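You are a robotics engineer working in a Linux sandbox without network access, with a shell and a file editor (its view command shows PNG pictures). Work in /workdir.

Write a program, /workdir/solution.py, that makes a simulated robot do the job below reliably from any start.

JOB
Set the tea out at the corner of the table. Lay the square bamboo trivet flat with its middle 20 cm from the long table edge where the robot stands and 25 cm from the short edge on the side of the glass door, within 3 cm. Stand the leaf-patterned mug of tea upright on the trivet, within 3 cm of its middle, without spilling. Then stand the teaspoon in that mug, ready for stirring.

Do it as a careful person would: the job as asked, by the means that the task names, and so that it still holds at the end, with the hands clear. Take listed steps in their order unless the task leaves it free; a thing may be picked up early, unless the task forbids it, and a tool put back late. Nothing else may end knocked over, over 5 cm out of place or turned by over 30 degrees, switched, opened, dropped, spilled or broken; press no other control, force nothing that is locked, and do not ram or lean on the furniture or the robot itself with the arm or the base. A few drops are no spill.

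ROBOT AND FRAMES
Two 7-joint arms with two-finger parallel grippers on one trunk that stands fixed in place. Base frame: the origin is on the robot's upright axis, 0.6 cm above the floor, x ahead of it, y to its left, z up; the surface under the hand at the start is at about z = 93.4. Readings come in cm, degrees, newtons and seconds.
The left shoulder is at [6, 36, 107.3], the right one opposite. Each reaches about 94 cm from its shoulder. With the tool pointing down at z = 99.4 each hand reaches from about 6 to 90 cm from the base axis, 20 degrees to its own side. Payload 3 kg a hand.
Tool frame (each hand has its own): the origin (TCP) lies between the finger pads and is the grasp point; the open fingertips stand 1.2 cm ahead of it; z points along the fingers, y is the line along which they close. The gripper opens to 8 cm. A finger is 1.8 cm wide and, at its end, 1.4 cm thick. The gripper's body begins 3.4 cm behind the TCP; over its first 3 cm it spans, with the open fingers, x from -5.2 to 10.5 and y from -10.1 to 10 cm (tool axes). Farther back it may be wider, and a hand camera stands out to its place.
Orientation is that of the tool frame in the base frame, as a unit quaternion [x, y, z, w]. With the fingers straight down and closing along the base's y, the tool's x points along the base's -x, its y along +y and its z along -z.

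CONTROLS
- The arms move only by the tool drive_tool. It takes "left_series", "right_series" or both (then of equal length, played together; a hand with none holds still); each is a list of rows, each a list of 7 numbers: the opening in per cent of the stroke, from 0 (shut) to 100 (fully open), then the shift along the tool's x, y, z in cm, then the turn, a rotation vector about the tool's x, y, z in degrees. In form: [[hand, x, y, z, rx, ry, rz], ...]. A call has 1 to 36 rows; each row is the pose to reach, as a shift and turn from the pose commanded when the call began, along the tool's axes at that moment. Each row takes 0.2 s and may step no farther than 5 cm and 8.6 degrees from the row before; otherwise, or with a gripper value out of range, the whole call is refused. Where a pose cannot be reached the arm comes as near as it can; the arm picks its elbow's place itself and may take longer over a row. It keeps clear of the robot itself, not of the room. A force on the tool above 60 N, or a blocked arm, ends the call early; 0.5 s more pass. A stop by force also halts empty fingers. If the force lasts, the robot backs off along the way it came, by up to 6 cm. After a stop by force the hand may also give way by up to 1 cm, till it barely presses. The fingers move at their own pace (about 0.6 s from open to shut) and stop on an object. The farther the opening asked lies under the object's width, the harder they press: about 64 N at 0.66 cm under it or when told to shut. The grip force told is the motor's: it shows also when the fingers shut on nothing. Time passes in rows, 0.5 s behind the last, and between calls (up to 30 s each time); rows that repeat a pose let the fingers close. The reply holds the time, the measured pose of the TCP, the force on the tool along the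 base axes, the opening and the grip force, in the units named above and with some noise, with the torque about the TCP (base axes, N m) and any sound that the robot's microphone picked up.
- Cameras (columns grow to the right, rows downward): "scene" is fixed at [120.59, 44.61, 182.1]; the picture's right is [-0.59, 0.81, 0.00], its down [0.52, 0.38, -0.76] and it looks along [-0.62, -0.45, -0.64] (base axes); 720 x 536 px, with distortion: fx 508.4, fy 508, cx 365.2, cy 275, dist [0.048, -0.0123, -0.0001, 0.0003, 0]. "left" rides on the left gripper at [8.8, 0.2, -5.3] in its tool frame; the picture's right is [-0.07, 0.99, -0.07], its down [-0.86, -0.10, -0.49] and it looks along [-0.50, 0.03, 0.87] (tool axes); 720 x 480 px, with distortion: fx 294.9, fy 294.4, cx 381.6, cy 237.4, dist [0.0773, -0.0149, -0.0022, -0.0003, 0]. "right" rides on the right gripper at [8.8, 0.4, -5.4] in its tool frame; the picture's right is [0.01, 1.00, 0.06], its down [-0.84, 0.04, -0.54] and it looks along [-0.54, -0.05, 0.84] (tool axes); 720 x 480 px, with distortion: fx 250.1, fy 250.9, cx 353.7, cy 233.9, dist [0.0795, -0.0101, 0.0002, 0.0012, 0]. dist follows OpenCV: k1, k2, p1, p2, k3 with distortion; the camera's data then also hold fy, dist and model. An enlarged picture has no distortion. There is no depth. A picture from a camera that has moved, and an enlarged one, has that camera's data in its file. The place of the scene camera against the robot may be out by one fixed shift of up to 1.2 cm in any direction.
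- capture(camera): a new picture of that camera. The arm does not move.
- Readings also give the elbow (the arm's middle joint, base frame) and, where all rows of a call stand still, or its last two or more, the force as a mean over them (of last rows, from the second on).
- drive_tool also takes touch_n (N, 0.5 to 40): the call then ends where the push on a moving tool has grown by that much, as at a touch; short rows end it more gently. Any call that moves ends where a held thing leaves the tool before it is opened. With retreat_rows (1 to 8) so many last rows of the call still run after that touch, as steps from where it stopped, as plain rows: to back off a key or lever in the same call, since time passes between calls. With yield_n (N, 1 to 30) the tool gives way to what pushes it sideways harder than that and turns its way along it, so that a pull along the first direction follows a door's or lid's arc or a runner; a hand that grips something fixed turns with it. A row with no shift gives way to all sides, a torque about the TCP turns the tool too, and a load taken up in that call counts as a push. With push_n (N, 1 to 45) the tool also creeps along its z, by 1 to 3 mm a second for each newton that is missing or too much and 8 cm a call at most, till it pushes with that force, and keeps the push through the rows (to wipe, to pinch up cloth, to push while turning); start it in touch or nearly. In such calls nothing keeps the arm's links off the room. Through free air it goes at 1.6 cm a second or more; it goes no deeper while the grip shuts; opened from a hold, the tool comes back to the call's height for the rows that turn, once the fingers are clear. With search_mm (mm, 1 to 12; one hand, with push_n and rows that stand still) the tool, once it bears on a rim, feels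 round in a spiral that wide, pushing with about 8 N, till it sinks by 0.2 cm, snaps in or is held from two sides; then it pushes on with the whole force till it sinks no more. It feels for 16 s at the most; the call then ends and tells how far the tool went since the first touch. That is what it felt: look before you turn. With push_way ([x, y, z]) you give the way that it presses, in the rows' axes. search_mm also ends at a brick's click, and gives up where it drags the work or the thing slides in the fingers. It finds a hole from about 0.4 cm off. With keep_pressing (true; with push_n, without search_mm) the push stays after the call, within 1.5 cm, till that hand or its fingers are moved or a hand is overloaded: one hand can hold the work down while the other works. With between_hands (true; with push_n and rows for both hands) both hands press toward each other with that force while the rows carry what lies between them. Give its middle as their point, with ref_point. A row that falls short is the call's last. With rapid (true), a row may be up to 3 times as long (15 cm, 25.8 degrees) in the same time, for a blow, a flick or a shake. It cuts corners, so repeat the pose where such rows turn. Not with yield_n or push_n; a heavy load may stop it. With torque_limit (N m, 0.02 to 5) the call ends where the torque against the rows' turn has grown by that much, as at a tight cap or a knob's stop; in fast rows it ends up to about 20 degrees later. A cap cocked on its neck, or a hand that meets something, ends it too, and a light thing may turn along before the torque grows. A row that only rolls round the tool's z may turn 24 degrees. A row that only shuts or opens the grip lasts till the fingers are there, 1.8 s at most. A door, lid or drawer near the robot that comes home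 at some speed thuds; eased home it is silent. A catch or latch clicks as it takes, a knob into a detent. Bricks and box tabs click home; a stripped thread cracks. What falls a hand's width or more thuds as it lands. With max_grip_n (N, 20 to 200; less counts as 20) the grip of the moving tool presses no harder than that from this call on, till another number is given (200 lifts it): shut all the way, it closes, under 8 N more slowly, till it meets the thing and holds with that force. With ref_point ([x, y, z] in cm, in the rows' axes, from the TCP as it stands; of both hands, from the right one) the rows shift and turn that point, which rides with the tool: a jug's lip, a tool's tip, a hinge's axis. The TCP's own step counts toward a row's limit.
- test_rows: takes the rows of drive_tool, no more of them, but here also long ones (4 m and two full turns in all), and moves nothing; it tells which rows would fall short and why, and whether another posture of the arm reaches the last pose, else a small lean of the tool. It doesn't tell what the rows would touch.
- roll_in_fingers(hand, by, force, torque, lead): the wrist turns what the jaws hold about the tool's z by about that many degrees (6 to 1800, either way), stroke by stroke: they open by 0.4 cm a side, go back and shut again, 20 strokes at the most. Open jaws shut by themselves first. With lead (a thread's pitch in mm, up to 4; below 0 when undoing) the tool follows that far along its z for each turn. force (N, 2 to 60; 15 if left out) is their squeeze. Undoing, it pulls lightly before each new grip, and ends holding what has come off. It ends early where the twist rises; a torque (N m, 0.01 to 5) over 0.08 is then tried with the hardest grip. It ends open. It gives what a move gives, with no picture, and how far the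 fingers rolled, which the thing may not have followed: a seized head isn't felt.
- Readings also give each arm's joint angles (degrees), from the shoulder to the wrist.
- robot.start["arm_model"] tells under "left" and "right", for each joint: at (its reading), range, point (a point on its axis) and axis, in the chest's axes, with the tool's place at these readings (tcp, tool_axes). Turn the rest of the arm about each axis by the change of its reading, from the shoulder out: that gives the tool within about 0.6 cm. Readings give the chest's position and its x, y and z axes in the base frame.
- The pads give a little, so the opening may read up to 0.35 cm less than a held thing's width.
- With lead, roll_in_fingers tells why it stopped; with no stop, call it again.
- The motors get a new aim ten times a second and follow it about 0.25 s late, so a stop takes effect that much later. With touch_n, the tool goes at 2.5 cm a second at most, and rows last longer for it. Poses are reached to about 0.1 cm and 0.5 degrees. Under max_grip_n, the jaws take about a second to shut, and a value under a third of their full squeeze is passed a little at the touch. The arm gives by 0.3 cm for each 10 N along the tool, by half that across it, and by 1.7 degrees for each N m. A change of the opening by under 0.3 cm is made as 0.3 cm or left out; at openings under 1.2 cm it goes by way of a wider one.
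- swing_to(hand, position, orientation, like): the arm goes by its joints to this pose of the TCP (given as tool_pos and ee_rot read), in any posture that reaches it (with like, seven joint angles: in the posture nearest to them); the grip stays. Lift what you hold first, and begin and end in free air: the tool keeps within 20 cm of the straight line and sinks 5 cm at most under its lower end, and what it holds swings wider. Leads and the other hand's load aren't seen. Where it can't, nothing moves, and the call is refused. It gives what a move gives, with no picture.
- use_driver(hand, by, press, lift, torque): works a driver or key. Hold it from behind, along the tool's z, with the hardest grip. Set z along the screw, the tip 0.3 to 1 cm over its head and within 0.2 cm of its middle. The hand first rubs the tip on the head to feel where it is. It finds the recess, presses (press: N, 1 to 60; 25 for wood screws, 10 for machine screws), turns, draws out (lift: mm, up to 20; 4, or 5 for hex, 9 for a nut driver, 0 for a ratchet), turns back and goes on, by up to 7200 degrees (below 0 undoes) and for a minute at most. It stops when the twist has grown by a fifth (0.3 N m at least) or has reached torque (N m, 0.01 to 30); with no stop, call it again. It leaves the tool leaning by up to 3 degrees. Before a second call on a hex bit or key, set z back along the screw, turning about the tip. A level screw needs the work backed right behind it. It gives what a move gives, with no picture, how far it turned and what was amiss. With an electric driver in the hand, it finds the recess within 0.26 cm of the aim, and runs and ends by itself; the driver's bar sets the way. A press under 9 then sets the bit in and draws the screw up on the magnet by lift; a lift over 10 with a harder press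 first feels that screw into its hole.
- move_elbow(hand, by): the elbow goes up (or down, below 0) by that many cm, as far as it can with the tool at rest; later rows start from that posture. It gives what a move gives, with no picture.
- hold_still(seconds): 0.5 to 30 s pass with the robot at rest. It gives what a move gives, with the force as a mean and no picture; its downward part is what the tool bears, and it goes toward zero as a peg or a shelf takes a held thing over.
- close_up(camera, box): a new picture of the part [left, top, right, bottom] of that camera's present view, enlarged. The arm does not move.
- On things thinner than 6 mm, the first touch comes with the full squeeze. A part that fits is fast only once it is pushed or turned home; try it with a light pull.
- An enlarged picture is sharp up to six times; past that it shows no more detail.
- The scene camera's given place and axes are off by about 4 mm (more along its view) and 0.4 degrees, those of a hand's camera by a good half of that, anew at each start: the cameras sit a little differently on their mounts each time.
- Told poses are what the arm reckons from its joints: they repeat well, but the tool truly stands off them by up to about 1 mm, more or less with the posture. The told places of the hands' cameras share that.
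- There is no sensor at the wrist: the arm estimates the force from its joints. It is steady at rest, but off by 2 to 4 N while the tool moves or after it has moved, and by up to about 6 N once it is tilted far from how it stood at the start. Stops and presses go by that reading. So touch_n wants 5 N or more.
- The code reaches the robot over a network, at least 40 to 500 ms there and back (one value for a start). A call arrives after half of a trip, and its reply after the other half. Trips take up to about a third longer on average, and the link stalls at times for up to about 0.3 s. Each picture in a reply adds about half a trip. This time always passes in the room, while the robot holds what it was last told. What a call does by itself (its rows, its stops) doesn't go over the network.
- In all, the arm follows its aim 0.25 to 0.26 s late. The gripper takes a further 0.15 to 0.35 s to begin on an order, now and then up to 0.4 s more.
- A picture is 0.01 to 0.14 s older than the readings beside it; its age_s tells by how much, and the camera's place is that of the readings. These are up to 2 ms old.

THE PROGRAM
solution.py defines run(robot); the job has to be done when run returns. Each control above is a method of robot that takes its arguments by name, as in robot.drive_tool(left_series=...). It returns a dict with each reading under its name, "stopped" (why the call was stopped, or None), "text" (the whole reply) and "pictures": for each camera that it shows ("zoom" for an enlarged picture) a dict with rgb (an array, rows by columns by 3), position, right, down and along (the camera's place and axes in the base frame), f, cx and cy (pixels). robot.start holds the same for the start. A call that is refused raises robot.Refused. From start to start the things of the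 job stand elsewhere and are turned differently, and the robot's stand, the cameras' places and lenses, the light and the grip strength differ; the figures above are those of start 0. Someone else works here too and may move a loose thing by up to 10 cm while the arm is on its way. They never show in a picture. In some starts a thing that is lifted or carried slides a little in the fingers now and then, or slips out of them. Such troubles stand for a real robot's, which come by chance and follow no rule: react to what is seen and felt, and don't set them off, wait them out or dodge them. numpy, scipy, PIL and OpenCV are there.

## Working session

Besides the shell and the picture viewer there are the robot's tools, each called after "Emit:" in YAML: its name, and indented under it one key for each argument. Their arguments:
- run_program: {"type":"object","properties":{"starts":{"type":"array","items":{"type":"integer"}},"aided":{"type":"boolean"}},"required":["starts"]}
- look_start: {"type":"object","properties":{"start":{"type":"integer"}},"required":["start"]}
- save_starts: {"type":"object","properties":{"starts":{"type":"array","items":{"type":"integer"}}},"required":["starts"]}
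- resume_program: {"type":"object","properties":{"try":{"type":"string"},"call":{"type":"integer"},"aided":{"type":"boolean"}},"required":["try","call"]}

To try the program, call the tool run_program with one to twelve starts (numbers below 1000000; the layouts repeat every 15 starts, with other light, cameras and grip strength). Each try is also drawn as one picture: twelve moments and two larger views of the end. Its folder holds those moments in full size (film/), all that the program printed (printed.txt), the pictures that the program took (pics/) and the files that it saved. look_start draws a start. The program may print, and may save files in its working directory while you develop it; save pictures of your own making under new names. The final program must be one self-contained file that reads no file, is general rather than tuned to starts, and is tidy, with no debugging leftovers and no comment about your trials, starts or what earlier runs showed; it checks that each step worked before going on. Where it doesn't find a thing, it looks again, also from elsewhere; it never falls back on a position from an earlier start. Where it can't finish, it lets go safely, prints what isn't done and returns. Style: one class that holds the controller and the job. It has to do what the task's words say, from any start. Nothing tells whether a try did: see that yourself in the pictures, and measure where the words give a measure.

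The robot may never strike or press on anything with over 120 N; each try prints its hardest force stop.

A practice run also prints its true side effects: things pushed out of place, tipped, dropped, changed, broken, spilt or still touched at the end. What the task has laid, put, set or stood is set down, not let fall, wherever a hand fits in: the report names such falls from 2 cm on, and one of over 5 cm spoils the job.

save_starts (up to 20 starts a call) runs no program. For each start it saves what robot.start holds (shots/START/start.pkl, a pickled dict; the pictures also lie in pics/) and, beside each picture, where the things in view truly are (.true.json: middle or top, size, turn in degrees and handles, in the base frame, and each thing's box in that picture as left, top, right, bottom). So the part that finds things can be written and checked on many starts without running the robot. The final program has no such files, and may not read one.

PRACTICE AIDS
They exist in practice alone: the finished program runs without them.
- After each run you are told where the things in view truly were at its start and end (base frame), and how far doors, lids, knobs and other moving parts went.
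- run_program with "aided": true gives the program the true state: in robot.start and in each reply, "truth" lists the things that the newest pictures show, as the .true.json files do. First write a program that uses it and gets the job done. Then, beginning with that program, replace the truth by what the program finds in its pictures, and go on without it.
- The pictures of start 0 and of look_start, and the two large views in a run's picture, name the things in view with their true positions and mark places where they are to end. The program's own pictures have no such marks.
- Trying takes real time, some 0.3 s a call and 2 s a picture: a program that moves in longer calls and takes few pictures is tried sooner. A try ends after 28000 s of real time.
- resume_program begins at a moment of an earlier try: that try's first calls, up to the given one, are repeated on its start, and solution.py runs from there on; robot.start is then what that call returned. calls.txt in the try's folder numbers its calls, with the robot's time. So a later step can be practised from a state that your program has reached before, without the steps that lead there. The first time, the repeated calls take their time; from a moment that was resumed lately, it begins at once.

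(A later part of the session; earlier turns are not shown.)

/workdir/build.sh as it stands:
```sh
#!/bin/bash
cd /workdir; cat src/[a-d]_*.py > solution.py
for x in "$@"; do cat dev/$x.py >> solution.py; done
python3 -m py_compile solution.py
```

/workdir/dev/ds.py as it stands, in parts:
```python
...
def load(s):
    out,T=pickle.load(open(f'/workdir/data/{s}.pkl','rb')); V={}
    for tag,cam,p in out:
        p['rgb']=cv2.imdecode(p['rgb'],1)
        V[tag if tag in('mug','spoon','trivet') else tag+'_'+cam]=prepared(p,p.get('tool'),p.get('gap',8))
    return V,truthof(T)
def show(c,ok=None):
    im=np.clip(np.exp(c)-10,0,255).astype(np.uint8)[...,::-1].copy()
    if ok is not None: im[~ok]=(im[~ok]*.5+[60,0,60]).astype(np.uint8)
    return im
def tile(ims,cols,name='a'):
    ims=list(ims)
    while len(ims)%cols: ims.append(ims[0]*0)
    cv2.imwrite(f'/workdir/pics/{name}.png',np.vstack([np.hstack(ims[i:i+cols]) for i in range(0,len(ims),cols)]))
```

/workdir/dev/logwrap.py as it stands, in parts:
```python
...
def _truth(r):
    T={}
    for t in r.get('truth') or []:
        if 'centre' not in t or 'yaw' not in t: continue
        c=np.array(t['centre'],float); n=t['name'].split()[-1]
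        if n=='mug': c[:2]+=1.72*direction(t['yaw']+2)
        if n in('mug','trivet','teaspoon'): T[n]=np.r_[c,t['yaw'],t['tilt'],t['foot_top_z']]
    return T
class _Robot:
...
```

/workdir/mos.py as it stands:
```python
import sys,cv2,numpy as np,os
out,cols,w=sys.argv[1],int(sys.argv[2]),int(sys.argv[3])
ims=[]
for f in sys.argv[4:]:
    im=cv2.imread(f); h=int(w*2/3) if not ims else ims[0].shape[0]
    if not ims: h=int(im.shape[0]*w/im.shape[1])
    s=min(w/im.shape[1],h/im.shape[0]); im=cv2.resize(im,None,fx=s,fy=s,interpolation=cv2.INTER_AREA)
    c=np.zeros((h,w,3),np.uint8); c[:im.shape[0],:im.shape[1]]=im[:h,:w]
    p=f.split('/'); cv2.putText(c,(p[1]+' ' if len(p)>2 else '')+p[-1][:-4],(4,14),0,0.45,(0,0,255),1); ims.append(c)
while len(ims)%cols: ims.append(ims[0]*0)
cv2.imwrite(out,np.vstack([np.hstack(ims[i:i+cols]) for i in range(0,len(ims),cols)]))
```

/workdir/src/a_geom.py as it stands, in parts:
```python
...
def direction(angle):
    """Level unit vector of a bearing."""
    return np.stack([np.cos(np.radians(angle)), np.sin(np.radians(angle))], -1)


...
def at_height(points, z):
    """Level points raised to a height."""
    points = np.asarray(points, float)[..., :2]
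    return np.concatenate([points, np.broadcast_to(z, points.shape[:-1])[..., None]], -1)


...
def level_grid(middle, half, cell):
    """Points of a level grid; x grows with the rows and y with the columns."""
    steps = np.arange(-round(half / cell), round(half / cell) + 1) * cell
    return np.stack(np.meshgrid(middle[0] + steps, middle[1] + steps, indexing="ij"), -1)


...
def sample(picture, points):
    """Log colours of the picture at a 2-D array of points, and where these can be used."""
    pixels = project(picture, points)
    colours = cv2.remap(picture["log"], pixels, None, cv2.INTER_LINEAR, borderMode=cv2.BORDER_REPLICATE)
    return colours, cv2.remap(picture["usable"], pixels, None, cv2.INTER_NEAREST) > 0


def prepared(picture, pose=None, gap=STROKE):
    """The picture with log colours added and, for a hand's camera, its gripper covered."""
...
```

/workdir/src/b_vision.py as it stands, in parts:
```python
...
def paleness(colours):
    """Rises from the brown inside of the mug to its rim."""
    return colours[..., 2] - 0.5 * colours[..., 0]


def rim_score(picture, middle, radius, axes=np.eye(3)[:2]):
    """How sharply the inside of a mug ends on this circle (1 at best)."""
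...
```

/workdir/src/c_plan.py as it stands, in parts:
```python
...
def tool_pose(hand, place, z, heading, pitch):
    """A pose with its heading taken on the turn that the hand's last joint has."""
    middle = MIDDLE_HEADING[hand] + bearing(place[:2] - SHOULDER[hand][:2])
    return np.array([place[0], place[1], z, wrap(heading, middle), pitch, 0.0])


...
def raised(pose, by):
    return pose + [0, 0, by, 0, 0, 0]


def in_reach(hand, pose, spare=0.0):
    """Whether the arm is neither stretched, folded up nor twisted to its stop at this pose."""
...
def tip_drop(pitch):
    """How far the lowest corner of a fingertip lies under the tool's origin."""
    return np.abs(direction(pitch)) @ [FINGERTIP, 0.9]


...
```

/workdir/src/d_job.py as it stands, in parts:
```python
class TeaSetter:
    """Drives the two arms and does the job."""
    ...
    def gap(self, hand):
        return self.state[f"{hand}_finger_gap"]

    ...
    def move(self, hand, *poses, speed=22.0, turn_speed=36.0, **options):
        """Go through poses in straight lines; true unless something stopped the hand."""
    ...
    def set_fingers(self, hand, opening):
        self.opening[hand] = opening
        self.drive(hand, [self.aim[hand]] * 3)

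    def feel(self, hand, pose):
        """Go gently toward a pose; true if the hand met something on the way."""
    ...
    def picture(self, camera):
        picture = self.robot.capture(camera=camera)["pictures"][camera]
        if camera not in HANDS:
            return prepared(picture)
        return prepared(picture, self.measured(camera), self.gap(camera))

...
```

```bash
cd /workdir && ls runs/007_start4 runs/007_start4/pics runs/007_start4/film && cat runs/007_start4/printed.txt | head -30 && cut -c1-230 runs/007_start4/log.txt | tail -130
```

```text
runs/007_start4:
calls.txt
film
film.png
log.txt
pics
printed.txt
solution.py

runs/007_start4/film:
00_0s.png
01_27s.png
02_38s.png
03_58s.png
04_77s.png
05_92s.png
06_103s.png
07_127s.png
08_152s.png
09_184s.png
10_207s.png
11_225s.png

runs/007_start4/pics:
000_left.json
000_left.png
000_right.json
000_right.png
000_scene.json
000_scene.png
002_left.json
002_left.png
004_left.json
004_left.png
007_right.json
007_right.png
009_right.json
009_right.png
020_left.json
020_left.png
024_left.json
024_left.png
036_right.json
036_right.png
038_right.json
038_right.png
041_right.json
041_right.png
048_right.json
048_right.png
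050_right.json
050_right.png
053_right.json
053_right.png
055_right.json
055_right.png
063_right.json
063_right.png
065_right.json
065_right.png
070_right.json
070_right.png
076_right.json
076_right.png
079_right.json
079_right.png
085_right.json
085_right.png
089_right.json
089_right.png
098_right.json
098_right.png
103_right.json
103_right.png
111_right.json
111_right.png
116_right.json
116_right.png
124_right.json
124_right.png
129_right.json
129_right.png
134_right.json
134_right.png
137_right.json
137_right.png
140_right.json
140_right.png
145_right.json
145_right.png
149_left.json
149_left.png
151_scene.json
151_scene.png
Traceback (most recent call last):
  File "solution.py", line 1111, in run
    j.picture('scene')
    ~~~~~~~~~^^^^^^^^^
  File "solution.py", line 640, in picture
    picture = self.robot.capture(camera=camera)["pictures"][camera]
              ~~~~~~~~~~~~~~~~~~^^^^^^^^^^^^^^^
  File "solution.py", line 1087, in call
    _log('  #%d PIC%d'%(s.n,len(_PICS)-1),cam,who[-1],' '.join('%s %s'%(k,v.round(1).tolist()) for k,v in T.items()))
                                              ~~~^^^^
IndexError: list index out of range
  63.0     #34 drive r [79.27, -14.38, 106.94] F [-1.3, 0.2, 0.9] T [-0.07, -0.18, -0.09] gap 3.04 0.1   
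  64.7     #35 drive r [79.29, -14.36, 103.94] F [-0.8, -1.0, 0.3] T [0.07, -0.1, 0.02] gap 3.04 0.0 ['touch_n']  
  67.5 feel (right, [ 79.26 -14.33 103.95 184.26 -10.     0.  ]) -> False
  67.5     #36 drive r [79.32, -14.37, 103.98] F [0.1, -0.9, 0.6] T [0.29, -0.11, -0.06] gap 0.51 68.3   
  69.4     #37 drive r [79.23, -14.26, 105.55] F [-0.3, -1.2, -6.1] T [-0.12, -0.05, -0.03] gap 0.51 68.6   
  71.0   #38 PIC9 right carry_mug trivet [42.9, -8.2, 94.8, -84.0, 0.0, 94.4, 95.2] mug [79.0, -10.7, 100.9, -77.0, 2.0, 95.6, 106.1] teaspoon [58.9, -7.7, 95.1, -24.0, 0.0, 94.4, 95.9]
  71.0     #39 drive r [68.07, -21.66, 105.65] F [-1.2, -0.1, -6.6] T [-0.23, -0.17, 0.03] gap 0.51 67.8   
  74.0   #40 PIC10 right carry_mug trivet [42.9, -8.2, 94.8, -84.0, 0.0, 94.4, 95.2] mug [67.9, -18.1, 101.0, -77.0, 2.0, 95.8, 106.2] teaspoon [58.9, -7.7, 95.1, -24.0, 0.0, 94.4, 95.9]
  74.0     #41 drive r [55.05, -19.09, 105.63] F [-0.2, -1.4, -5.5] T [-0.02, -0.05, -0.03] gap 0.51 68.2   
  77.1   #42 PIC11 right carry_mug trivet [42.9, -8.2, 94.8, -84.0, 0.0, 94.4, 95.2] mug [54.9, -15.5, 101.0, -77.0, 2.0, 95.8, 106.2] teaspoon [58.9, -7.7, 95.1, -24.0, 0.0, 94.4, 95.9]
  77.1     #43 drive r [43.26, -12.05, 105.63] F [-1.3, -1.2, -6.8] T [-0.1, -0.14, -0.01] gap 0.51 67.8   
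  80.2   #44 PIC12 right carry_mug trivet [42.9, -8.2, 94.8, -84.0, 0.0, 94.4, 95.2] mug [43.1, -8.4, 100.9, -77.0, 2.0, 95.7, 106.2] teaspoon [58.9, -7.7, 95.1, -24.0, 0.0, 94.4, 95.9]
  80.2     #45 drive r [43.28, -12.07, 104.93] F [0.4, -2.0, -6.1] T [-0.05, -0.01, -0.07] gap 0.51 68.3 ['touch_n'] STOP stopped in row 6 (right hand): the force on the tool changed by as much as was asked; the commanded pose now
  82.2     #46 drive r [43.33, -12.01, 104.9] F [-0.7, -0.6, -5.3] T [-0.05, -0.09, -0.04] gap 0.51 68.7 ['touch_n'] STOP stopped in row 4 (right hand): the force on the tool changed by as much as was asked; the commanded pose now
  83.5 feel (right, [ 43.27 -12.03 103.44 184.31 -10.04   0.02]) -> True
  83.5     #47 drive r [43.32, -11.98, 104.91] F [-0.7, -0.4, 0.0] T [0.03, -0.13, -0.04] gap 2.39 0.0   
  85.3     #48 drive r [43.23, -12.0, 110.93] F [0.2, -1.2, -1.4] T [0.04, -0.1, -0.21] gap 2.39 0.1   
  87.2 carry_mug ([42.99 -8.18]) -> None
  87.2     #49 drive r [48.14, -4.3, 116.43] F [-0.3, -0.7, -0.7] T [0.13, 0.03, 0.05] gap 8.0 0.1   
  89.6   #50 PIC13 right inspect trivet [42.9, -8.2, 94.8, -84.0, 0.0, 94.4, 95.2] mug [43.1, -8.4, 100.2, -77.0, 0.0, 95.2, 105.2] teaspoon [58.9, -7.7, 95.1, -24.0, 0.0, 94.4, 95.9]
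  89.6 find_mug  -> (0.98, [43.12 -8.47  1.  ])
  89.6 find_handle  -> 102
  89.6 stand_mug () -> None
  89.6     #51 drive r [62.05, -5.78, 114.49] F [-1.2, -1.5, 0.0] T [0.08, -0.19, -0.1] gap 8.0 0.2   
  91.7   #52 PIC14 right inspect trivet [42.9, -8.2, 94.8, -84.0, 0.0, 94.4, 95.2] mug [43.1, -8.4, 100.2, -77.0, 0.0, 95.2, 105.2] teaspoon [58.9, -7.7, 95.1, -24.0, 0.0, 94.4, 95.9]
  91.7 find_spoon  -> (0.63, [ 59.06  -7.87 336.95])
  91.7 plan_dip () -> None
  91.7 plan_shift ([[42.99 -8.18]]) -> (right, (0.00, 0, 0), [ 66.66  -2.5  316.95], [ 66.66  -2.5   95.82 316.95   0.     0.  ])
  91.7     #54 drive r [59.03, -7.8, 104.75] F [-0.1, -1.7, 0.3] T [0.19, -0.18, 0.02] gap 3.43 0.0   
  97.7   #55 PIC15 right still_there trivet [42.9, -8.2, 94.8, -84.0, 0.0, 94.4, 95.2] mug [43.1, -8.4, 100.2, -77.0, 0.0, 95.2, 105.2] teaspoon [58.9, -7.7, 95.1, -24.0, 0.0, 94.4, 95.9]
  97.7 find_spoon  -> (0.65, [ 59.22  -7.8  336.37])
  97.7 still_there (spoon, right) -> True
  97.7     #56 drive r [59.26, -7.74, 97.84] F [-0.8, -1.3, 0.6] T [0.13, -0.03, -0.02] gap 3.43 0.0   
  99.5     #57 drive r [59.28, -7.86, 95.85] F [0.0, -1.4, 0.2] T [0.1, -0.07, 0.06] gap 3.43 0.1 ['touch_n']  
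 101.7 feel (right, [ 59.22  -7.8   95.82 336.37   0.     0.  ]) -> False
 101.7     #58 drive r [59.28, -7.85, 95.85] F [0.0, -1.2, 0.2] T [0.08, -0.06, 0.05] gap 0.41 67.7   
 103.4     #59 drive r [59.25, -7.83, 97.81] F [-1.1, -1.0, -0.8] T [0.09, -0.15, 0.03] gap 0.41 68.3   
 105.0   #60 PIC16 right pick_spoon trivet [42.9, -8.2, 94.8, -84.0, 0.0, 94.4, 95.2] mug [43.1, -8.4, 100.2, -77.0, 0.0, 95.2, 105.2] teaspoon [58.9, -7.7, 97.1, -25.0, 2.0, 96.4, 97.9]
 105.0 pick_spoon (right, (0.00, 0, 0)) -> [ 59.26  -7.83  95.84 336.24  -0.07  -0.02]
 105.0     #61 drive r [66.64, -2.55, 97.85] F [-1.1, -0.5, -0.8] T [0.19, -0.14, 0.03] gap 0.41 68.1   
 109.2   #62 PIC17 right shift_spoon trivet [42.9, -8.2, 94.8, -84.0, 0.0, 94.4, 95.2] mug [43.1, -8.4, 100.2, -77.0, 0.0, 95.2, 105.2] teaspoon [66.4, -2.3, 97.2, -44.0, 1.0, 96.4, 97.9]
 109.2     #63 drive r [66.71, -2.43, 95.84] F [-0.1, -0.9, -0.3] T [0.04, -0.06, -0.12] gap 0.41 68.2 ['touch_n']  
 111.7 feel (right, [ 66.66  -2.5   95.84 316.95   0.     0.  ]) -> False
 111.7     #64 drive r [66.72, -2.43, 95.83] F [-0.1, -0.8, 0.0] T [0.03, -0.08, -0.12] gap 2.62 0.0   
 113.1     #65 drive r [66.63, -2.43, 101.85] F [-0.9, -1.4, -0.7] T [0.06, -0.16, -0.01] gap 2.62 0.1   
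 114.9 shift_spoon ([[42.99 -8.18]]) -> None
 114.9     #66 drive r [66.25, -2.59, 114.61] F [0.2, -0.8, -0.9] T [0.18, 0.01, 0.02] gap 8.0 0.1   
 119.5   #67 PIC18 right inspect trivet [42.9, -8.2, 94.8, -84.0, 0.0, 94.4, 95.2] mug [43.1, -8.4, 100.2, -77.0, 0.0, 95.2, 105.2] teaspoon [66.4, -2.2, 95.1, -44.0, 0.0, 94.4, 95.9]
 119.5 find_spoon  -> (0.60, [ 66.58  -2.35 318.11])
 119.5 plan_dip () -> (right, 318.11)
 119.5     #70 drive r [62.66, 1.22, 105.07] F [-1.0, -2.0, -2.1] T [0.01, -0.33, 0.1] gap 3.4 0.1   
 125.0   #71 PIC19 right still_there trivet [42.9, -8.2, 94.8, -84.0, 0.0, 94.4, 95.2] mug [43.1, -8.4, 100.2, -77.0, 0.0, 95.2, 105.2] teaspoon [66.4, -2.2, 95.1, -44.0, 0.0, 94.4, 95.9]
 125.0 find_spoon  -> (0.64, [ 66.53  -2.27 315.4 ])
 125.0 still_there (spoon, right) -> True
 125.0     #72 drive r [62.76, 1.38, 98.08] F [-0.9, -2.9, 0.9] T [0.32, -0.1, 0.2] gap 3.4 0.1   
 126.8     #73 drive r [62.75, 1.46, 96.13] F [-0.3, -2.3, 0.6] T [0.26, -0.14, 0.13] gap 3.4 0.0 ['touch_n']  
 129.1 feel (right, [ 62.75   1.45  96.12 315.4   35.     0.  ]) -> False
 129.1     #74 drive r [62.74, 1.51, 96.22] F [-1.0, -1.3, 2.5] T [0.17, -0.16, 0.09] gap 0.0 51.8   
 130.8     #75 drive r [62.75, 1.47, 96.16] F [-0.9, -1.7, 0.1] T [0.19, -0.19, 0.08] gap 2.6 0.1   
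 132.4     #76 drive r [62.73, 1.44, 102.14] F [-2.6, -2.3, -2.0] T [0.01, -0.43, 0.09] gap 2.6 0.1   
 134.2 pick_spoon (right, (-5.30, 0, 35.00)) -> None
 134.2 dip_spoon (right, 318.11) -> False
 134.2     #77 drive r [66.18, -2.42, 114.51] F [0.6, -0.1, -1.0] T [-0.01, 0.01, -0.02] gap 7.96 0.2   
 139.1   #78 PIC20 right inspect trivet [42.9, -8.2, 94.8, -84.0, 0.0, 94.4, 95.2] mug [43.1, -8.4, 100.2, -77.0, 0.0, 95.2, 105.2] teaspoon [66.5, -1.9, 95.2, -45.0, 13.0, 94.1, 96.2]
 139.1 find_spoon  -> (0.62, [ 66.59  -2.09 317.92])
 139.1 plan_dip () -> (right, 317.92)
 139.1     #81 drive r [62.65, 1.41, 105.11] F [-1.0, -2.5, -0.6] T [0.05, -0.28, 0.08] gap 3.38 0.1   
 144.3   #82 PIC21 right still_there trivet [42.9, -8.2, 94.8, -84.0, 0.0, 94.4, 95.2] mug [43.1, -8.4, 100.2, -77.0, 0.0, 95.2, 105.2] teaspoon [66.5, -1.9, 95.2, -45.0, 13.0, 94.1, 96.2]
 144.3 find_spoon  -> (0.64, [ 66.7   -1.94 316.79])
 144.3 still_there (spoon, right) -> True
 144.3     #83 drive r [62.82, 1.63, 98.17] F [-1.2, -1.3, -0.3] T [0.01, -0.3, 0.06] gap 3.38 0.0   
 146.1     #84 drive r [62.82, 1.75, 96.11] F [-1.1, -1.9, 0.0] T [0.15, -0.16, 0.07] gap 3.38 0.1 ['touch_n']  
 148.4 feel (right, [ 62.84   1.69  96.12 316.79  35.     0.  ]) -> False
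 148.4     #85 drive r [62.84, 1.89, 96.75] F [-1.7, -0.9, 9.9] T [0.09, -0.2, 0.08] gap 0.05 67.6   
 150.0     #86 drive r [62.83, 1.89, 96.76] F [-1.4, -1.7, -1.0] T [0.04, -0.13, 0.03] gap 2.58 0.0   
 152.1     #87 drive r [62.91, 1.77, 102.12] F [-0.7, -1.1, -1.2] T [-0.05, -0.26, -0.05] gap 2.58 0.0   
 153.9 pick_spoon (right, (-5.30, 0, 35.00)) -> None
 153.9 dip_spoon (right, 317.92) -> False
 153.9     #88 drive r [66.41, -2.21, 114.48] F [-0.1, 0.2, -1.7] T [-0.04, -0.09, 0.04] gap 8.0 0.0   
 158.7   #89 PIC22 right inspect trivet [42.9, -8.2, 94.8, -84.0, 0.0, 94.4, 95.2] mug [43.1, -8.4, 100.2, -77.0, 0.0, 95.2, 105.2] teaspoon [65.6, -2.6, 95.2, -47.0, 18.0, 94.0, 96.3]
 158.7 find_spoon  -> (0.64, [ 65.67  -2.77 312.64])
 158.7 plan_dip () -> (right, 312.64)
 158.7     #92 drive r [62.09, 1.13, 105.15] F [-1.2, -2.2, -0.5] T [0.14, -0.27, 0.16] gap 3.4 0.0   
 164.0   #93 PIC23 right still_there trivet [42.9, -8.2, 94.8, -84.0, 0.0, 94.4, 95.2] mug [43.1, -8.4, 100.2, -77.0, 0.0, 95.2, 105.2] teaspoon [65.6, -2.6, 95.2, -47.0, 18.0, 94.0, 96.3]
 164.0 find_spoon  -> (0.62, [ 65.65  -2.55 310.95])
 164.0 still_there (spoon, right) -> True
 164.0     #94 drive r [62.17, 1.42, 98.09] F [-0.6, -2.8, -0.8] T [0.08, -0.23, 0.18] gap 3.4 0.0   
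 165.9     #95 drive r [62.18, 1.41, 96.15] F [-0.7, -2.9, 0.3] T [0.22, -0.19, 0.2] gap 3.4 0.2 ['touch_n']  
 168.2 feel (right, [ 62.18   1.45  96.12 310.95  35.     0.  ]) -> False
 168.2     #96 drive r [62.14, 1.43, 96.21] F [-2.1, -2.6, 2.6] T [0.2, -0.27, 0.18] gap 0.0 50.7   
 170.0     #97 drive r [62.16, 1.44, 96.21] F [-1.0, -2.6, 2.9] T [0.15, -0.25, 0.2] gap 2.6 0.1   
 171.6     #98 drive r [62.11, 1.42, 102.2] F [-0.7, -2.6, -0.7] T [0.23, -0.2, 0.11] gap 2.6 0.1   
 173.5 pick_spoon (right, (-5.30, 0, 35.00)) -> None
 173.5 dip_spoon (right, 312.64) -> False
 173.5     #99 drive r [65.29, -2.74, 114.55] F [-0.5, -0.2, -0.8] T [-0.09, -0.12, -0.04] gap 7.96 0.0   
 178.1   #100 PIC24 right inspect trivet [42.9, -8.2, 94.8, -84.0, 0.0, 94.4, 95.2] mug [43.1, -8.4, 100.2, -77.0, 0.0, 95.2, 105.2] teaspoon [64.9, -3.2, 95.1, -42.0, 5.0, 94.3, 96.0]
 178.1 find_spoon  -> (0.62, [ 65.01  -3.42 319.8 ])
 178.1 plan_dip () -> (right, 319.80)
 178.1     #103 drive r [60.95, 0.04, 105.0] F [-0.6, -3.4, -1.3] T [0.17, -0.13, 0.13] gap 3.38 0.0   
 183.6   #104 PIC25 right still_there trivet [42.9, -8.2, 94.8, -84.0, 0.0, 94.4, 95.2] mug [43.1, -8.4, 100.2, -77.0, 0.0, 95.2, 105.2] teaspoon [64.9, -3.2, 95.1, -42.0, 5.0, 94.3, 96.0]
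 183.6 find_spoon  -> (0.64, [ 65.13  -3.14 319.27])
 183.6 still_there (spoon, right) -> True
 183.6     #105 drive r [61.1, 0.34, 98.12] F [-0.5, -2.0, 0.1] T [0.13, -0.15, 0.26] gap 3.38 0.0   
 185.4     #106 drive r [61.15, 0.31, 96.12] F [0.2, -1.6, 0.2] T [0.04, -0.02, 0.21] gap 3.38 0.0 ['touch_n']  
 187.7 feel (right, [ 61.11   0.32  96.12 319.27  35.     0.  ]) -> False
 187.7     #107 drive r [61.16, 0.3, 96.12] F [0.2, -1.6, 0.2] T [0.05, -0.03, 0.22] gap 0.74 68.0   
 189.5     #108 drive r [61.16, 0.34, 98.12] F [-0.5, -2.5, -2.1] T [0.05, -0.32, 0.1] gap 0.74 67.7   
 191.2   #109 PIC26 right pick_spoon trivet [42.9, -8.2, 94.8, -84.0, 0.0, 94.4, 95.2] mug [43.1, -8.4, 100.2, -77.0, 0.0, 95.2, 105.2] teaspoon [64.9, -3.1, 97.2, -42.0, 6.0, 96.3, 98.0]
 191.2 pick_spoon (right, (-5.30, 0, 35.00)) -> [ 61.14   0.31  96.12 319.27  35.02  -0.02]
 191.2     #110 drive r [41.18, -6.95, 119.89] F [1.7, 1.6, 0.0] T [-0.02, 0.15, 0.09] gap 0.74 68.0   
 195.4   #111 PIC27 right dip_spoon trivet [42.9, -8.2, 94.8, -84.0, 0.0, 94.4, 95.2] mug [43.1, -8.4, 100.2, -77.0, 0.0, 95.2, 105.2] teaspoon [41.4, -7.3, 114.7, -46.0, 75.0, 107.7, 121.6]
 195.4     #112 drive r [41.42, -7.07, 113.32] F [0.4, -0.7, 1.2] T [-0.02, 0.09, 0.02] gap 0.74 68.1 ['touch_n']  
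 200.5 feel (right, [ 41.47  -7.08 113.34 319.8  -40.     0.  ]) -> False
 200.5     #113 drive r [41.98, -7.55, 107.89] F [1.1, 1.7, 0.0] T [-0.24, 0.12, 0.13] gap 0.74 68.3 ['touch_n']  
 204.7 feel (right, [ 42.01  -7.53 107.94 319.8  -40.     0.  ]) -> False
 204.7   #114 PIC28 right dip_spoon trivet [42.9, -8.2, 94.8, -84.0, 0.0, 94.4, 95.2] mug [43.1, -8.4, 100.2, -77.0, 0.0, 95.2, 105.2] teaspoon [42.2, -7.9, 102.7, -45.0, 75.0, 95.7, 109.6]
 204.7     #115 drive r [41.99, -7.55, 107.9] F [1.1, 1.8, 0.3] T [-0.25, 0.12, 0.14] gap 2.65 0.0   
 206.6     #116 drive r [42.08, -7.53, 113.96] F [1.0, -1.0, -0.6] T [-0.04, 0.2, 0.08] gap 2.65 0.1   
 208.4 dip_spoon (right, 319.80) -> True
 208.4     #117 drive r [48.37, -4.62, 118.43] F [-0.5, -1.5, -0.3] T [0.27, -0.07, -0.07] gap 7.96 0.0   
 212.8   #118 PIC29 right inspect trivet [42.9, -8.2, 94.8, -84.0, 0.0, 94.4, 95.2] mug [43.1, -8.4, 100.2, -77.0, 0.0, 95.2, 105.2] teaspoon [41.6, -7.2, 102.2, -46.0, 68.0, 95.5, 109.0]
 212.8 find_mug  -> (0.30, [44.82 -6.    0.98])
 212.8     #119 drive r [36.0, -48.06, 128.01] F [-1.0, -0.2, 0.0] T [0.01, -0.16, -0.04] gap 7.96 0.1   
 216.5     #120 drive l [45.57, -11.62, 119.46] F [-0.2, 2.1, -2.2] T [-0.24, 0.08, 0.06] gap 8.0 0.0   
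 220.3   #121 PIC30 left inspect trivet [42.9, -8.2, 94.8, -84.0, 0.0, 94.4, 95.2] mug [43.1, -8.4, 100.2, -77.0, 0.0, 95.2, 105.2] teaspoon [41.6, -7.2, 102.2, -46.0, 68.0, 95.5, 109.0]
 220.3 find_mug  -> (0.67, [43.25 -8.73  1.01])
 220.3 find_handle  -> 102
 220.3 stand_spoon () -> None
 220.3     #122 drive l [35.92, 48.03, 128.01] F [-0.9, -0.2, -1.2] T [0.01, -0.04, 0.03] gap 8.0 0.0   
 224.4 table 94.47 goal [42.66 -8.5 ]
```

View /workdir/start0/pics/000_scene.png

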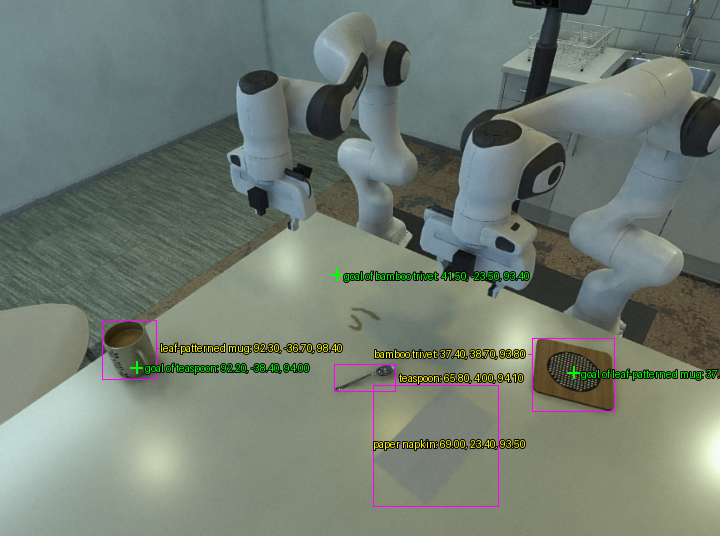

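```bash
cd /workdir && python3 mos.py pics/a.png 3 620 runs/007_start4/pics/{076,089,103,116,134,137}_right.png; grep -n "pick_spoon\|gap 0\." runs/007_start5/log.txt | cut -c1-250 | tail -30
```

```text
55:  48.6     #26 drive r [36.64, -3.71, 94.96] F [-0.8, 0.4, -1.0] T [0.07, -0.09, 0.08] gap 0.61 63.7   
56:  50.3     #27 drive r [36.64, -3.73, 96.97] F [-2.5, 0.6, -0.4] T [-0.03, -0.27, -0.05] gap 0.61 64.2   
57:  51.9   #28 PIC7 right pick_spoon trivet [32.8, 25.4, 94.0, 125.0, 0.0, 93.6, 94.4] mug [53.5, -1.0, 98.6, -86.0, 0.0, 93.6, 103.6] teaspoon [34.9, -4.0, 96.3, -172.0, 0.0, 95.6, 97.0]
58:  51.9 pick_spoon (right, (-2.00, 0, 0)) -> [ 36.65  -3.69  94.96 188.11  -0.06   0.15]
59:  51.9     #29 drive r [50.62, -10.25, 113.54] F [-2.7, 1.3, -1.1] T [-0.13, -0.29, -0.09] gap 0.61 64.2   
60:  55.4     #30 drive r [64.45, -16.57, 96.82] F [-2.0, -0.7, 0.1] T [0.18, -0.18, 0.01] gap 0.61 64.2   
62:  58.8     #32 drive r [64.44, -16.58, 95.0] F [1.6, 0.0, 0.2] T [0.0, 0.02, -0.04] gap 0.61 63.8 ['touch_n']  
125: 127.8     #73 drive r [55.51, -4.11, 102.74] F [-1.7, 0.8, 0.2] T [0.24, -0.05, -0.04] gap 0.57 64.5   
126: 129.3     #74 drive r [55.51, -4.12, 104.37] F [-1.0, 1.1, -6.1] T [-0.22, -0.21, -0.04] gap 0.57 64.3   
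128: 130.9     #76 drive r [51.35, -12.08, 104.37] F [-0.7, 2.4, -5.3] T [-0.43, -0.19, -0.07] gap 0.57 64.5   
130: 133.2     #78 drive r [46.8, -20.89, 104.38] F [-0.8, 0.4, -5.8] T [-0.24, -0.2, -0.06] gap 0.57 64.0   
132: 135.7     #80 drive r [42.15, -29.72, 104.36] F [-0.9, 0.3, -7.1] T [-0.2, -0.23, -0.01] gap 0.57 64.8   
134: 138.2     #82 drive r [42.23, -29.7, 103.62] F [-1.5, -0.1, -5.6] T [-0.19, -0.29, -0.01] gap 0.57 64.4 ['touch_n'] STOP stopped in row 6 (right hand): the force on the tool changed by as much as was asked; the commanded pose now l 
135: 140.1     #83 drive r [42.19, -29.75, 103.6] F [-2.4, 0.1, -4.8] T [-0.17, -0.34, 0.04] gap 0.57 64.4 ['touch_n'] STOP stopped in row 4 (right hand): the force on the tool changed by as much as was asked; the commanded pose now l 
161: 170.3     #100 drive r [65.26, -19.5, 95.25] F [0.9, 1.1, 0.1] T [-0.13, 0.04, 0.19] gap 0.72 64.1   
162: 172.1     #101 drive r [65.33, -19.48, 97.31] F [1.3, 0.2, -0.3] T [-0.23, -0.01, 0.02] gap 0.72 63.9   
163: 173.7   #102 PIC26 right pick_spoon trivet [40.2, -26.9, 94.0, 124.0, 0.0, 93.6, 94.4] mug [40.2, -26.8, 99.4, -83.0, 0.0, 94.4, 104.4] teaspoon [64.0, -14.9, 96.4, 106.0, 1.0, 95.7, 97.1]
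164: 173.7 pick_spoon (right, (-5.30, 0, 35.00)) -> [ 65.26 -19.5   95.26 106.85  35.01  -0.09]
165: 173.7     #103 drive r [52.92, -22.85, 113.68] F [-1.9, 0.4, -1.7] T [-0.04, -0.23, 0.07] gap 0.72 63.8   
166: 179.2     #104 drive r [37.66, -27.08, 119.15] F [0.4, 1.0, 1.5] T [-0.09, -0.09, 0.03] gap 0.72 64.1   
168: 184.5     #106 drive r [37.95, -27.04, 112.55] F [1.3, 1.3, 0.6] T [-0.13, 0.08, 0.04] gap 0.72 63.9 ['touch_n']  
170: 189.4     #107 drive r [38.59, -26.91, 107.11] F [0.8, 1.0, -0.1] T [-0.01, 0.27, 0.08] gap 0.72 64.3 ['touch_n']  
```

View /workdir/pics/a.png

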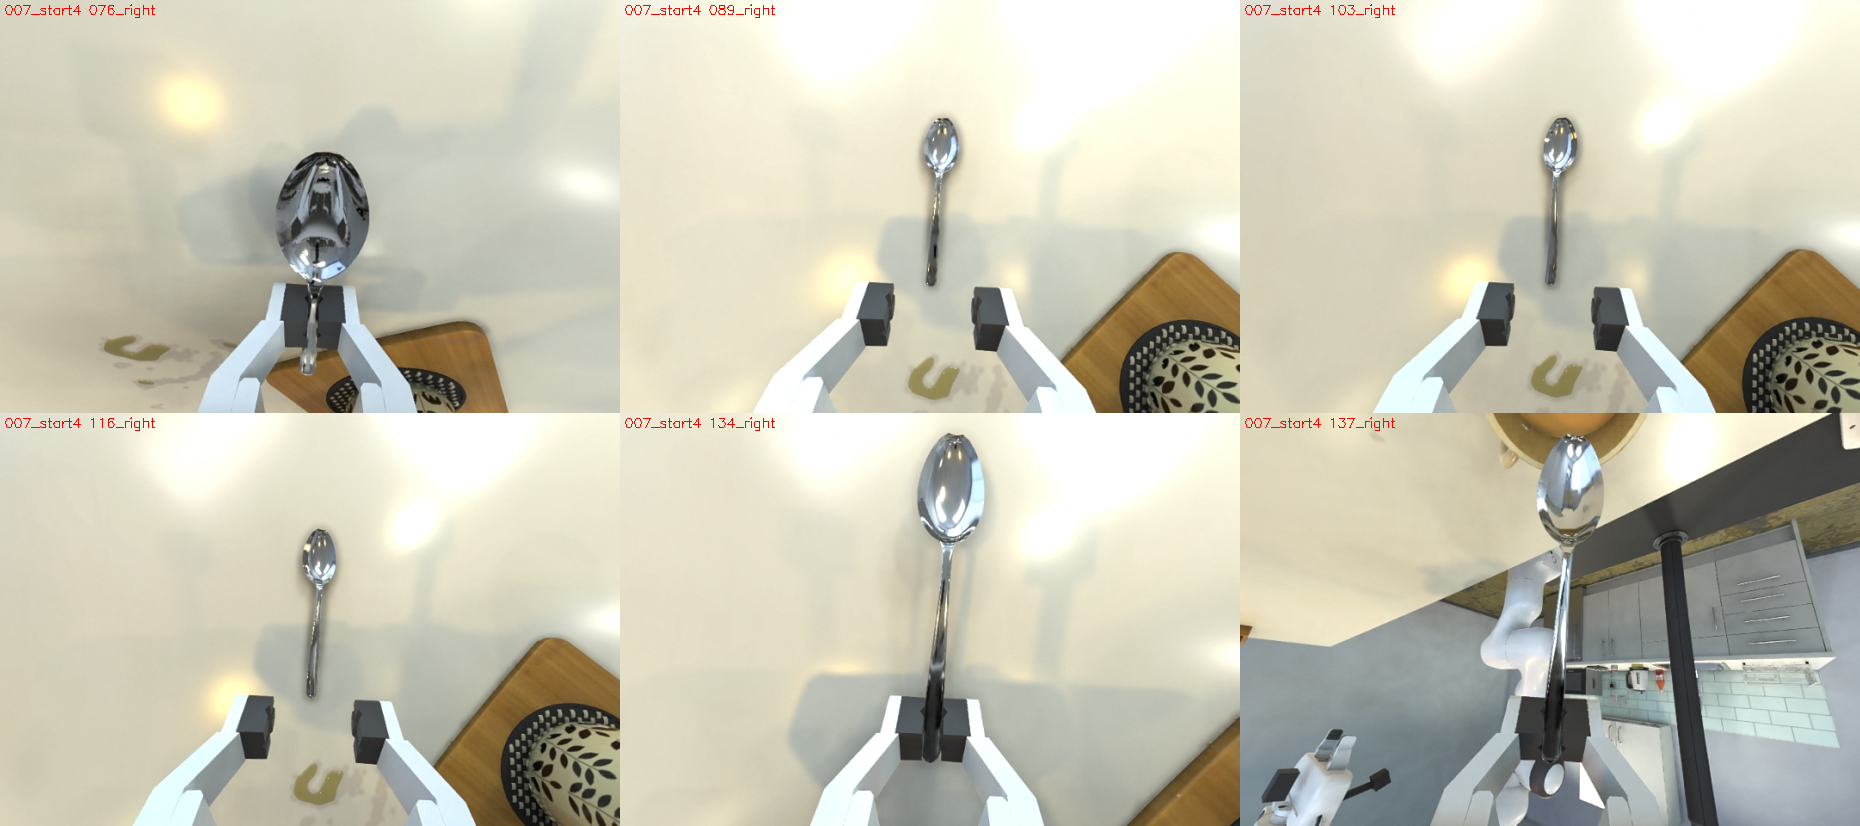

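```bash
cd /workdir && sed -n 60,72p runs/007_start4/calls.txt | cut -c1-150; cat > dev/x_pinch.py <<'EOF'

def run(robot):
    R=_Robot(robot); j=_J[0]=TeaSetter(R)
    def T():
        return _truth(robot.capture(camera='scene'))
    t=T(); j.table=94.47
    h='right'
    sp=t['teaspoon']
    # side picture
    for along,pitch,dz in [(-5.3,35,0.0),(-5.3,35,-0.1),(-4.8,35,0.15),(-4.8,35,0.05),(-4.8,35,-0.05),(-4.3,35,0.25),(-4.3,35,0.15),(-4.3,35,0.0),(-4.3,35,-0.1),(-4.3,45,0.0),(-3.8,45,0.0),(-4.8,25,0.0)]:
        s=np.r_[sp[:2],sp[3]]
        g=tool_pose(h,s[:2]+along*direction(s[2]),j.table+dz+tip_drop(pitch),s[2],pitch)
        j.opening[h]=2.6
        j.move(h,raised(g,2)); touched=j.feel(h,g); f0=j.state['right_force']
        j.set_fingers(h,0.0); gap=j.gap(h); f1=j.state['right_force']; g=j.aim[h]
        j.move(h,raised(g,1)); u=T()['teaspoon']
        j.move(h,g,speed=3); j.set_fingers(h,2.6); j.move(h,raised(g,3))
        sp2=T()['teaspoon']
        print(along,pitch,dz,'touched',touched,'z %.2f'%(g[2]-j.table-tip_drop(pitch)),'F',f0[2],f1[2],'gap',gap,'held',(u-sp).round(2)[:5],'after',(sp2-sp).round(1)[:5])
        sp=sp2
    # profile from the side
    s=np.r_[sp[:2],sp[3]]
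    g=tool_pose(h,s[:2]-9*direction(s[2]+90),j.table+5,s[2]+90+180,-50)
    print(g, in_reach(h,g))
    g=tool_pose(h,s[:2]+0*direction(s[2]+90),j.table+10,s[2]+90+180,-45)
    j.opening[h]=8
    j.move(h,raised(j.aim[h],12),raised(g,6),g); j.picture(h)
    robot.close_up(camera=h,box=[200,100,520,330])
    print(sp)
    _pk.dump(_PICS,open('pics.pkl','wb'))
EOF
./build.sh logwrap x_pinch
```

```text
60 105.1 s capture
61 109.2 s drive_tool
62 109.4 s capture
63 111.7 s drive_tool
64 113.1 s drive_tool
65 114.9 s drive_tool
66 119.5 s drive_tool
67 119.7 s capture
68 120.1 s test_rows
69 120.2 s test_rows
70 125.0 s drive_tool
71 125.2 s capture
72 126.8 s drive_tool
```

Emit:
resume_program:
  try: "007_start4"
  call: 71
  aided: true

```text
start 4: the program ran to its end; ended at 264 s after 112 calls; force stops 0; side effects: none; picture: runs/008_start4/film.png
truly, at the start (base frame, cm): bamboo trivet middle [46.0, 8.6, 94.8], turned -84.0 degrees; table's near right corner top [36.7, -3.5, 94.4], turned -90.0 degrees; leaf-patterned mug middle [78.7, -8.7, 99.4], turned -77.0 degrees; bamboo trivet top [46.0, 8.6, 95.2], turned -82.0 degrees; teaspoon middle [58.9, -7.7, 95.1], turned -24.0 degrees; leaf mug top [79.1, -10.3, 95.0], turned -77.0 degrees; paper napkin middle [70.9, 38.0, 94.5], its own corners [[60.1, 45.6, 94.6], [58.7, 33.2, 94.5], [81.7, 30.5, 94.5], [83.2, 42.9, 94.5]], 100% lying open
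truly, at the end (base frame, cm): bamboo trivet middle [42.9, -8.2, 94.8], turned -84.0 degrees; leaf-patterned mug middle [42.7, -6.7, 100.2], turned -77.0 degrees; teaspoon middle [65.9, -1.6, 95.1], turned -44.0 degrees; paper napkin middle [70.9, 38.0, 94.5], its own corners [[60.1, 45.6, 94.6], [58.7, 33.2, 94.5], [81.7, 30.5, 94.5], [83.2, 42.9, 94.5]], 100% lying open
-5.3 35 0.0 touched False z -0.01 F 1.2 0.7 gap 0.76 held [0. 0. 1. 0. 0.] after [0.1 0.1 0.  1.  0. ]
-5.3 35 -0.1 touched False z -0.05 F 1.0 2.5 gap 0.76 held [-0.1  0.   1.  -1.   2. ] after [ 0.  0.  0. -1.  0.]
-4.8 35 0.15 touched False z 0.16 F 0.5 0.4 gap 0.69 held [-0.3  0.2  1.   0.   3. ] after [-0.3  0.3  0.   0.   3. ]
-4.8 35 0.05 touched False z 0.07 F 0.2 0.2 gap 0.74 held [ 0.  0.  1.  0. -1.] after [ 0.  -0.1  0.   0.   0. ]
-4.8 35 -0.05 touched False z -0.02 F 0.9 2.2 gap 0.76 held [ 0.  -0.1  1.   0.   0. ] after [0. 0. 0. 0. 2.]
-4.3 35 0.25 touched False z 0.26 F -1.3 -1.1 gap 0.67 held [-0.3  0.3  1.1  0.  -1. ] after [-0.3  0.3  0.   0.   0. ]
-4.3 35 0.15 touched False z 0.14 F -0.4 -0.4 gap 0.71 held [0. 0. 1. 0. 0.] after [0. 0. 0. 0. 0.]
-4.3 35 0.0 touched False z 0.03 F -0.1 0.1 gap 0.69 held [0. 0. 1. 0. 0.] after [0. 0. 0. 0. 0.]
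-4.3 35 -0.1 touched False z -0.04 F 0.6 1.8 gap 0.69 held [0.1 0.  1.  0.  0. ] after [0. 0. 0. 0. 0.]
-4.3 45 0.0 touched False z -0.01 F 0.0 -0.5 gap 0.69 held [0. 0. 1. 0. 0.] after [0. 0. 0. 0. 0.]
-3.8 45 0.0 touched False z 0.03 F -0.2 0.0 gap 0.67 held [0. 0. 1. 0. 0.] after [0. 0. 0. 0. 0.]
-4.8 25 0.0 touched False z 0.00 F 0.6 -0.3 gap 0.76 held [0. 0. 1. 0. 0.] after [0. 0. 0. 0. 0.]
[ 59.65  -8.07  99.47 226.   -50.     0.  ] True
[ 65.9  -1.6  95.1 -44.    5.   94.3  96. ]
```

```bash
cd /workdir && ls runs/008_start4/pics | tail -6; python3 mos.py pics/a.png 2 900 $(ls runs/008_start4/pics/*.png | tail -2)
```

```text
200_scene.json
200_scene.png
202_right.json
202_right.png
203_zoom.json
203_zoom.png
```

View /workdir/pics/a.png

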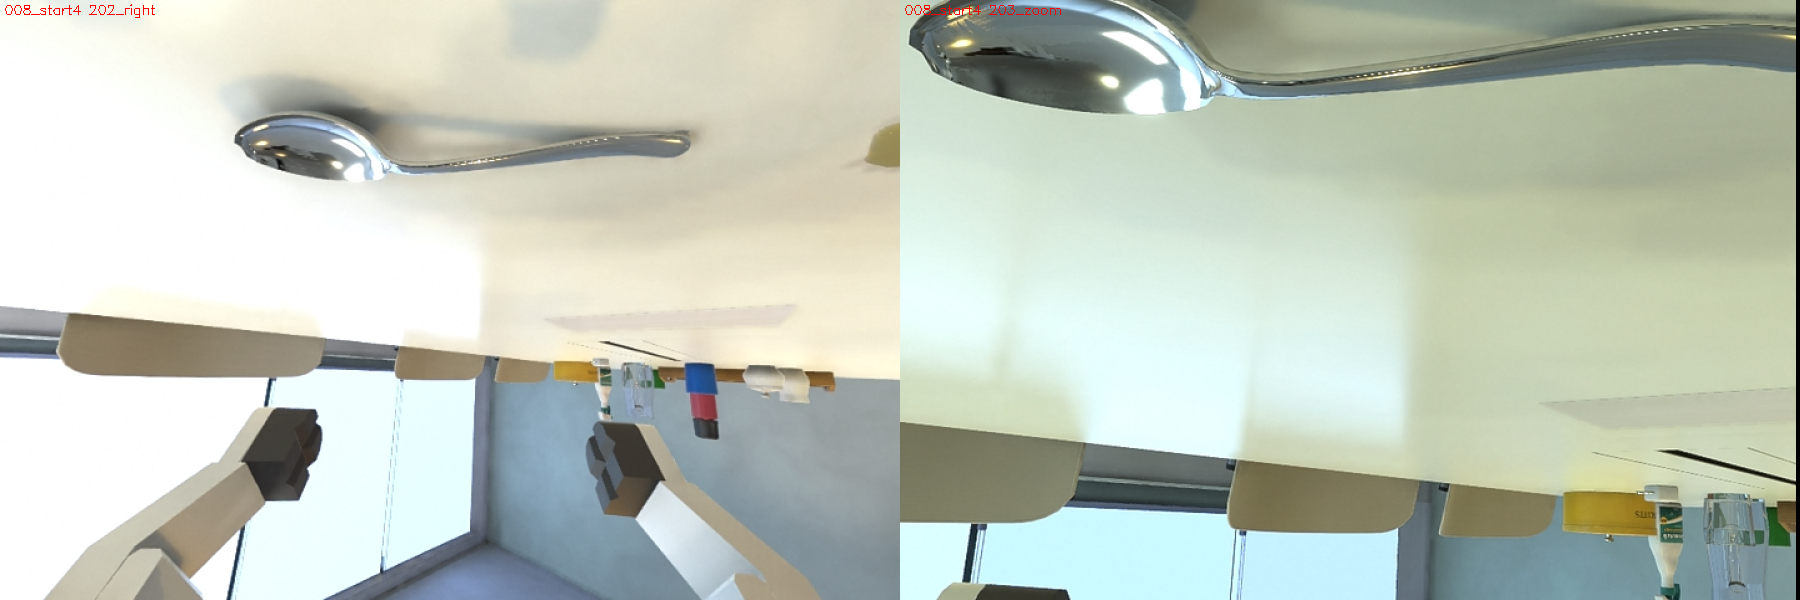

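```bash
cd /workdir && grep -n -B1 "find_mug" runs/007_start5/log.txt | cut -c1-220 | tail -24; ls runs/007_start5/pics/*.png | tr '\n' ' '; cat runs/007_start5/pics/002_left.json | head -c 700
```

```text
16-   7.7 find_trivet  -> (0.96, [32.5 25.5 35. ])
17:   7.7 find_mug  -> (0.98, [53.42 -1.04  1.  ])
18:   7.7 find_mug  -> (0.98, [53.04 -1.3   1.  ])
19:   7.7 find_mug  -> (0.96, [53.04 -1.18  1.01])
20:   7.7 find_mug  -> (0.96, [53.32 -1.16  1.  ])
--
113- 121.1   #67 PIC16 right inspect trivet [40.2, -26.9, 94.0, 124.0, 0.0, 93.6, 94.4] mug [53.5, -1.0, 98.6, -86.0, 0.0, 93.6, 103.6] teaspoon [64.0, -14.9, 94.3, 107.0, 0.0, 93.6, 95.0]
114: 121.1 find_mug  -> (0.97, [53.2  -0.99  0.98])
--
118- 123.4   #70 PIC17 right still_there trivet [40.2, -26.9, 94.0, 124.0, 0.0, 93.6, 94.4] mug [53.5, -1.0, 98.6, -86.0, 0.0, 93.6, 103.6] teaspoon [64.0, -14.9, 94.3, 107.0, 0.0, 93.6, 95.0]
119: 123.4 find_mug  -> (0.96, [53.24 -1.1   0.98])
--
141- 146.6   #87 PIC22 right inspect trivet [40.2, -26.9, 94.0, 124.0, 0.0, 93.6, 94.4] mug [40.2, -26.8, 99.4, -83.0, 0.0, 94.4, 104.4] teaspoon [64.0, -14.9, 94.3, 107.0, 0.0, 93.6, 95.0]
142: 146.6 find_mug  -> (0.32, [ 42.19 -27.11   0.97])
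--
145- 153.8   #90 PIC23 left inspect trivet [40.2, -26.9, 94.0, 124.0, 0.0, 93.6, 94.4] mug [40.2, -26.8, 99.4, -83.0, 0.0, 94.4, 104.4] teaspoon [64.0, -14.9, 94.3, 107.0, 0.0, 93.6, 95.0]
146: 153.8 find_mug  -> (0.97, [ 40.03 -26.48   1.01])
--
178- 204.7   #113 PIC29 right inspect trivet [40.2, -26.9, 94.0, 124.0, 0.0, 93.6, 94.4] mug [40.2, -26.8, 99.4, -83.0, 0.0, 94.4, 104.4] teaspoon [39.5, -27.0, 100.8, 18.0, 58.0, 94.5, 107.1]
179: 204.7 find_mug  -> (0.33, [ 39.48 -29.3    1.  ])
--
182- 211.7   #116 PIC30 left inspect trivet [40.2, -26.9, 94.0, 124.0, 0.0, 93.6, 94.4] mug [40.2, -26.8, 99.4, -83.0, 0.0, 94.4, 104.4] teaspoon [39.5, -27.0, 100.8, 18.0, 58.0, 94.5, 107.1]
183: 211.7 find_mug  -> (0.88, [ 39.99 -26.44   1.02])
runs/007_start5/pics/000_left.png runs/007_start5/pics/000_right.png runs/007_start5/pics/000_scene.png runs/007_start5/pics/002_right.png runs/007_start5/pics/004_right.png runs/007_start5/pics/007_left.png runs/007_start5/pics/009_left.png runs/007_start5/pics/021_left.png runs/007_start5/pics/025_right.png runs/007_start5/pics/029_right.png runs/007_start5/pics/035_right.png runs/007_start5/pics/039_right.png runs/007_start5/pics/046_right.png runs/007_start5/pics/050_left.png runs/007_start5/pics/055_right.png runs/007_start5/pics/067_right.png runs/007_start5/pics/069_right.png runs/007_start5/pics/073_right.png runs/007_start5/pics/083_right.png runs/007_start5/pics/085_right.png runs/007_start5/pics/088_right.png runs/007_start5/pics/094_right.png runs/007_start5/pics/097_right.png runs/007_start5/pics/099_right.png runs/007_start5/pics/101_right.png runs/007_start5/pics/108_right.png runs/007_start5/pics/112_left.png runs/007_start5/pics/116_right.png runs/007_start5/pics/120_right.png runs/007_start5/pics/126_right.png runs/007_start5/pics/130_right.png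 runs/007_start5/pics/134_right.png runs/007_start5/pics/140_right.png runs/007_start5/pics/144_left.png runs/007_start5/pics/146_scene.png cat: runs/007_start5/pics/002_left.json: No such file or directory
```

```bash
cd /workdir/dev && cat ../runs/007_start5/pics/108_right.json | tr -d ' \n' | head -c 600; echo; cat > v3.py <<'EOF'
from ds import *
import json
def ld(f):
    p=json.load(open(f+'.json')); p={k:np.array(v) if isinstance(v,list) else v for k,v in p.items()}; p['rgb']=cv2.imread(f+'.png')[...,::-1]; return prepared(p)
ims=[]
for f,c,z in [('007_start5/pics/108_right',(40.2,-26.8),104.4),('007_start5/pics/140_right',(40.2,-26.8),104.4),('007_start5/pics/144_left',(40.2,-26.8),104.4),('007_start4/pics/145_right',(43.1,-8.4),105.2),('007_start4/pics/149_left',(43.1,-8.4),105.2),('007_start4/pics/063_right',(43.1,-8.4),105.2)]:
    p=ld('../runs/'+f); g=level_grid(c,7.5,0.05); col,ok=sample(p,at_height(g,z))
    q=paleness(col); q=np.clip((q-q.mean())*200+128,0,255).astype(np.uint8)
    ims.append(np.vstack([show(col),np.dstack([q]*3)]))
    print(rim_score(p,np.r_[c,z],3.65))
tile(ims,6)
EOF
python3 v3.py
```

```text
{"position":[39.64,-26.2,123.68],"right":[-0.1905,0.979,0.0728],"down":[0.9553,0.1678,0.2435],"along":[0.2262,0.1159,-0.9672],"f":280.7,"cx":358.4,"cy":228.3,"fy":279.6,"dist":[0.0386,-0.0168,-0.0003,-0.0001,0],"model":"radial","age_s":0.041}
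-0.047373975503642834
-0.06843965013262433
0.31202365971926976
-0.10394822700063033
0.005717579419078568
0.9566294185110371
```

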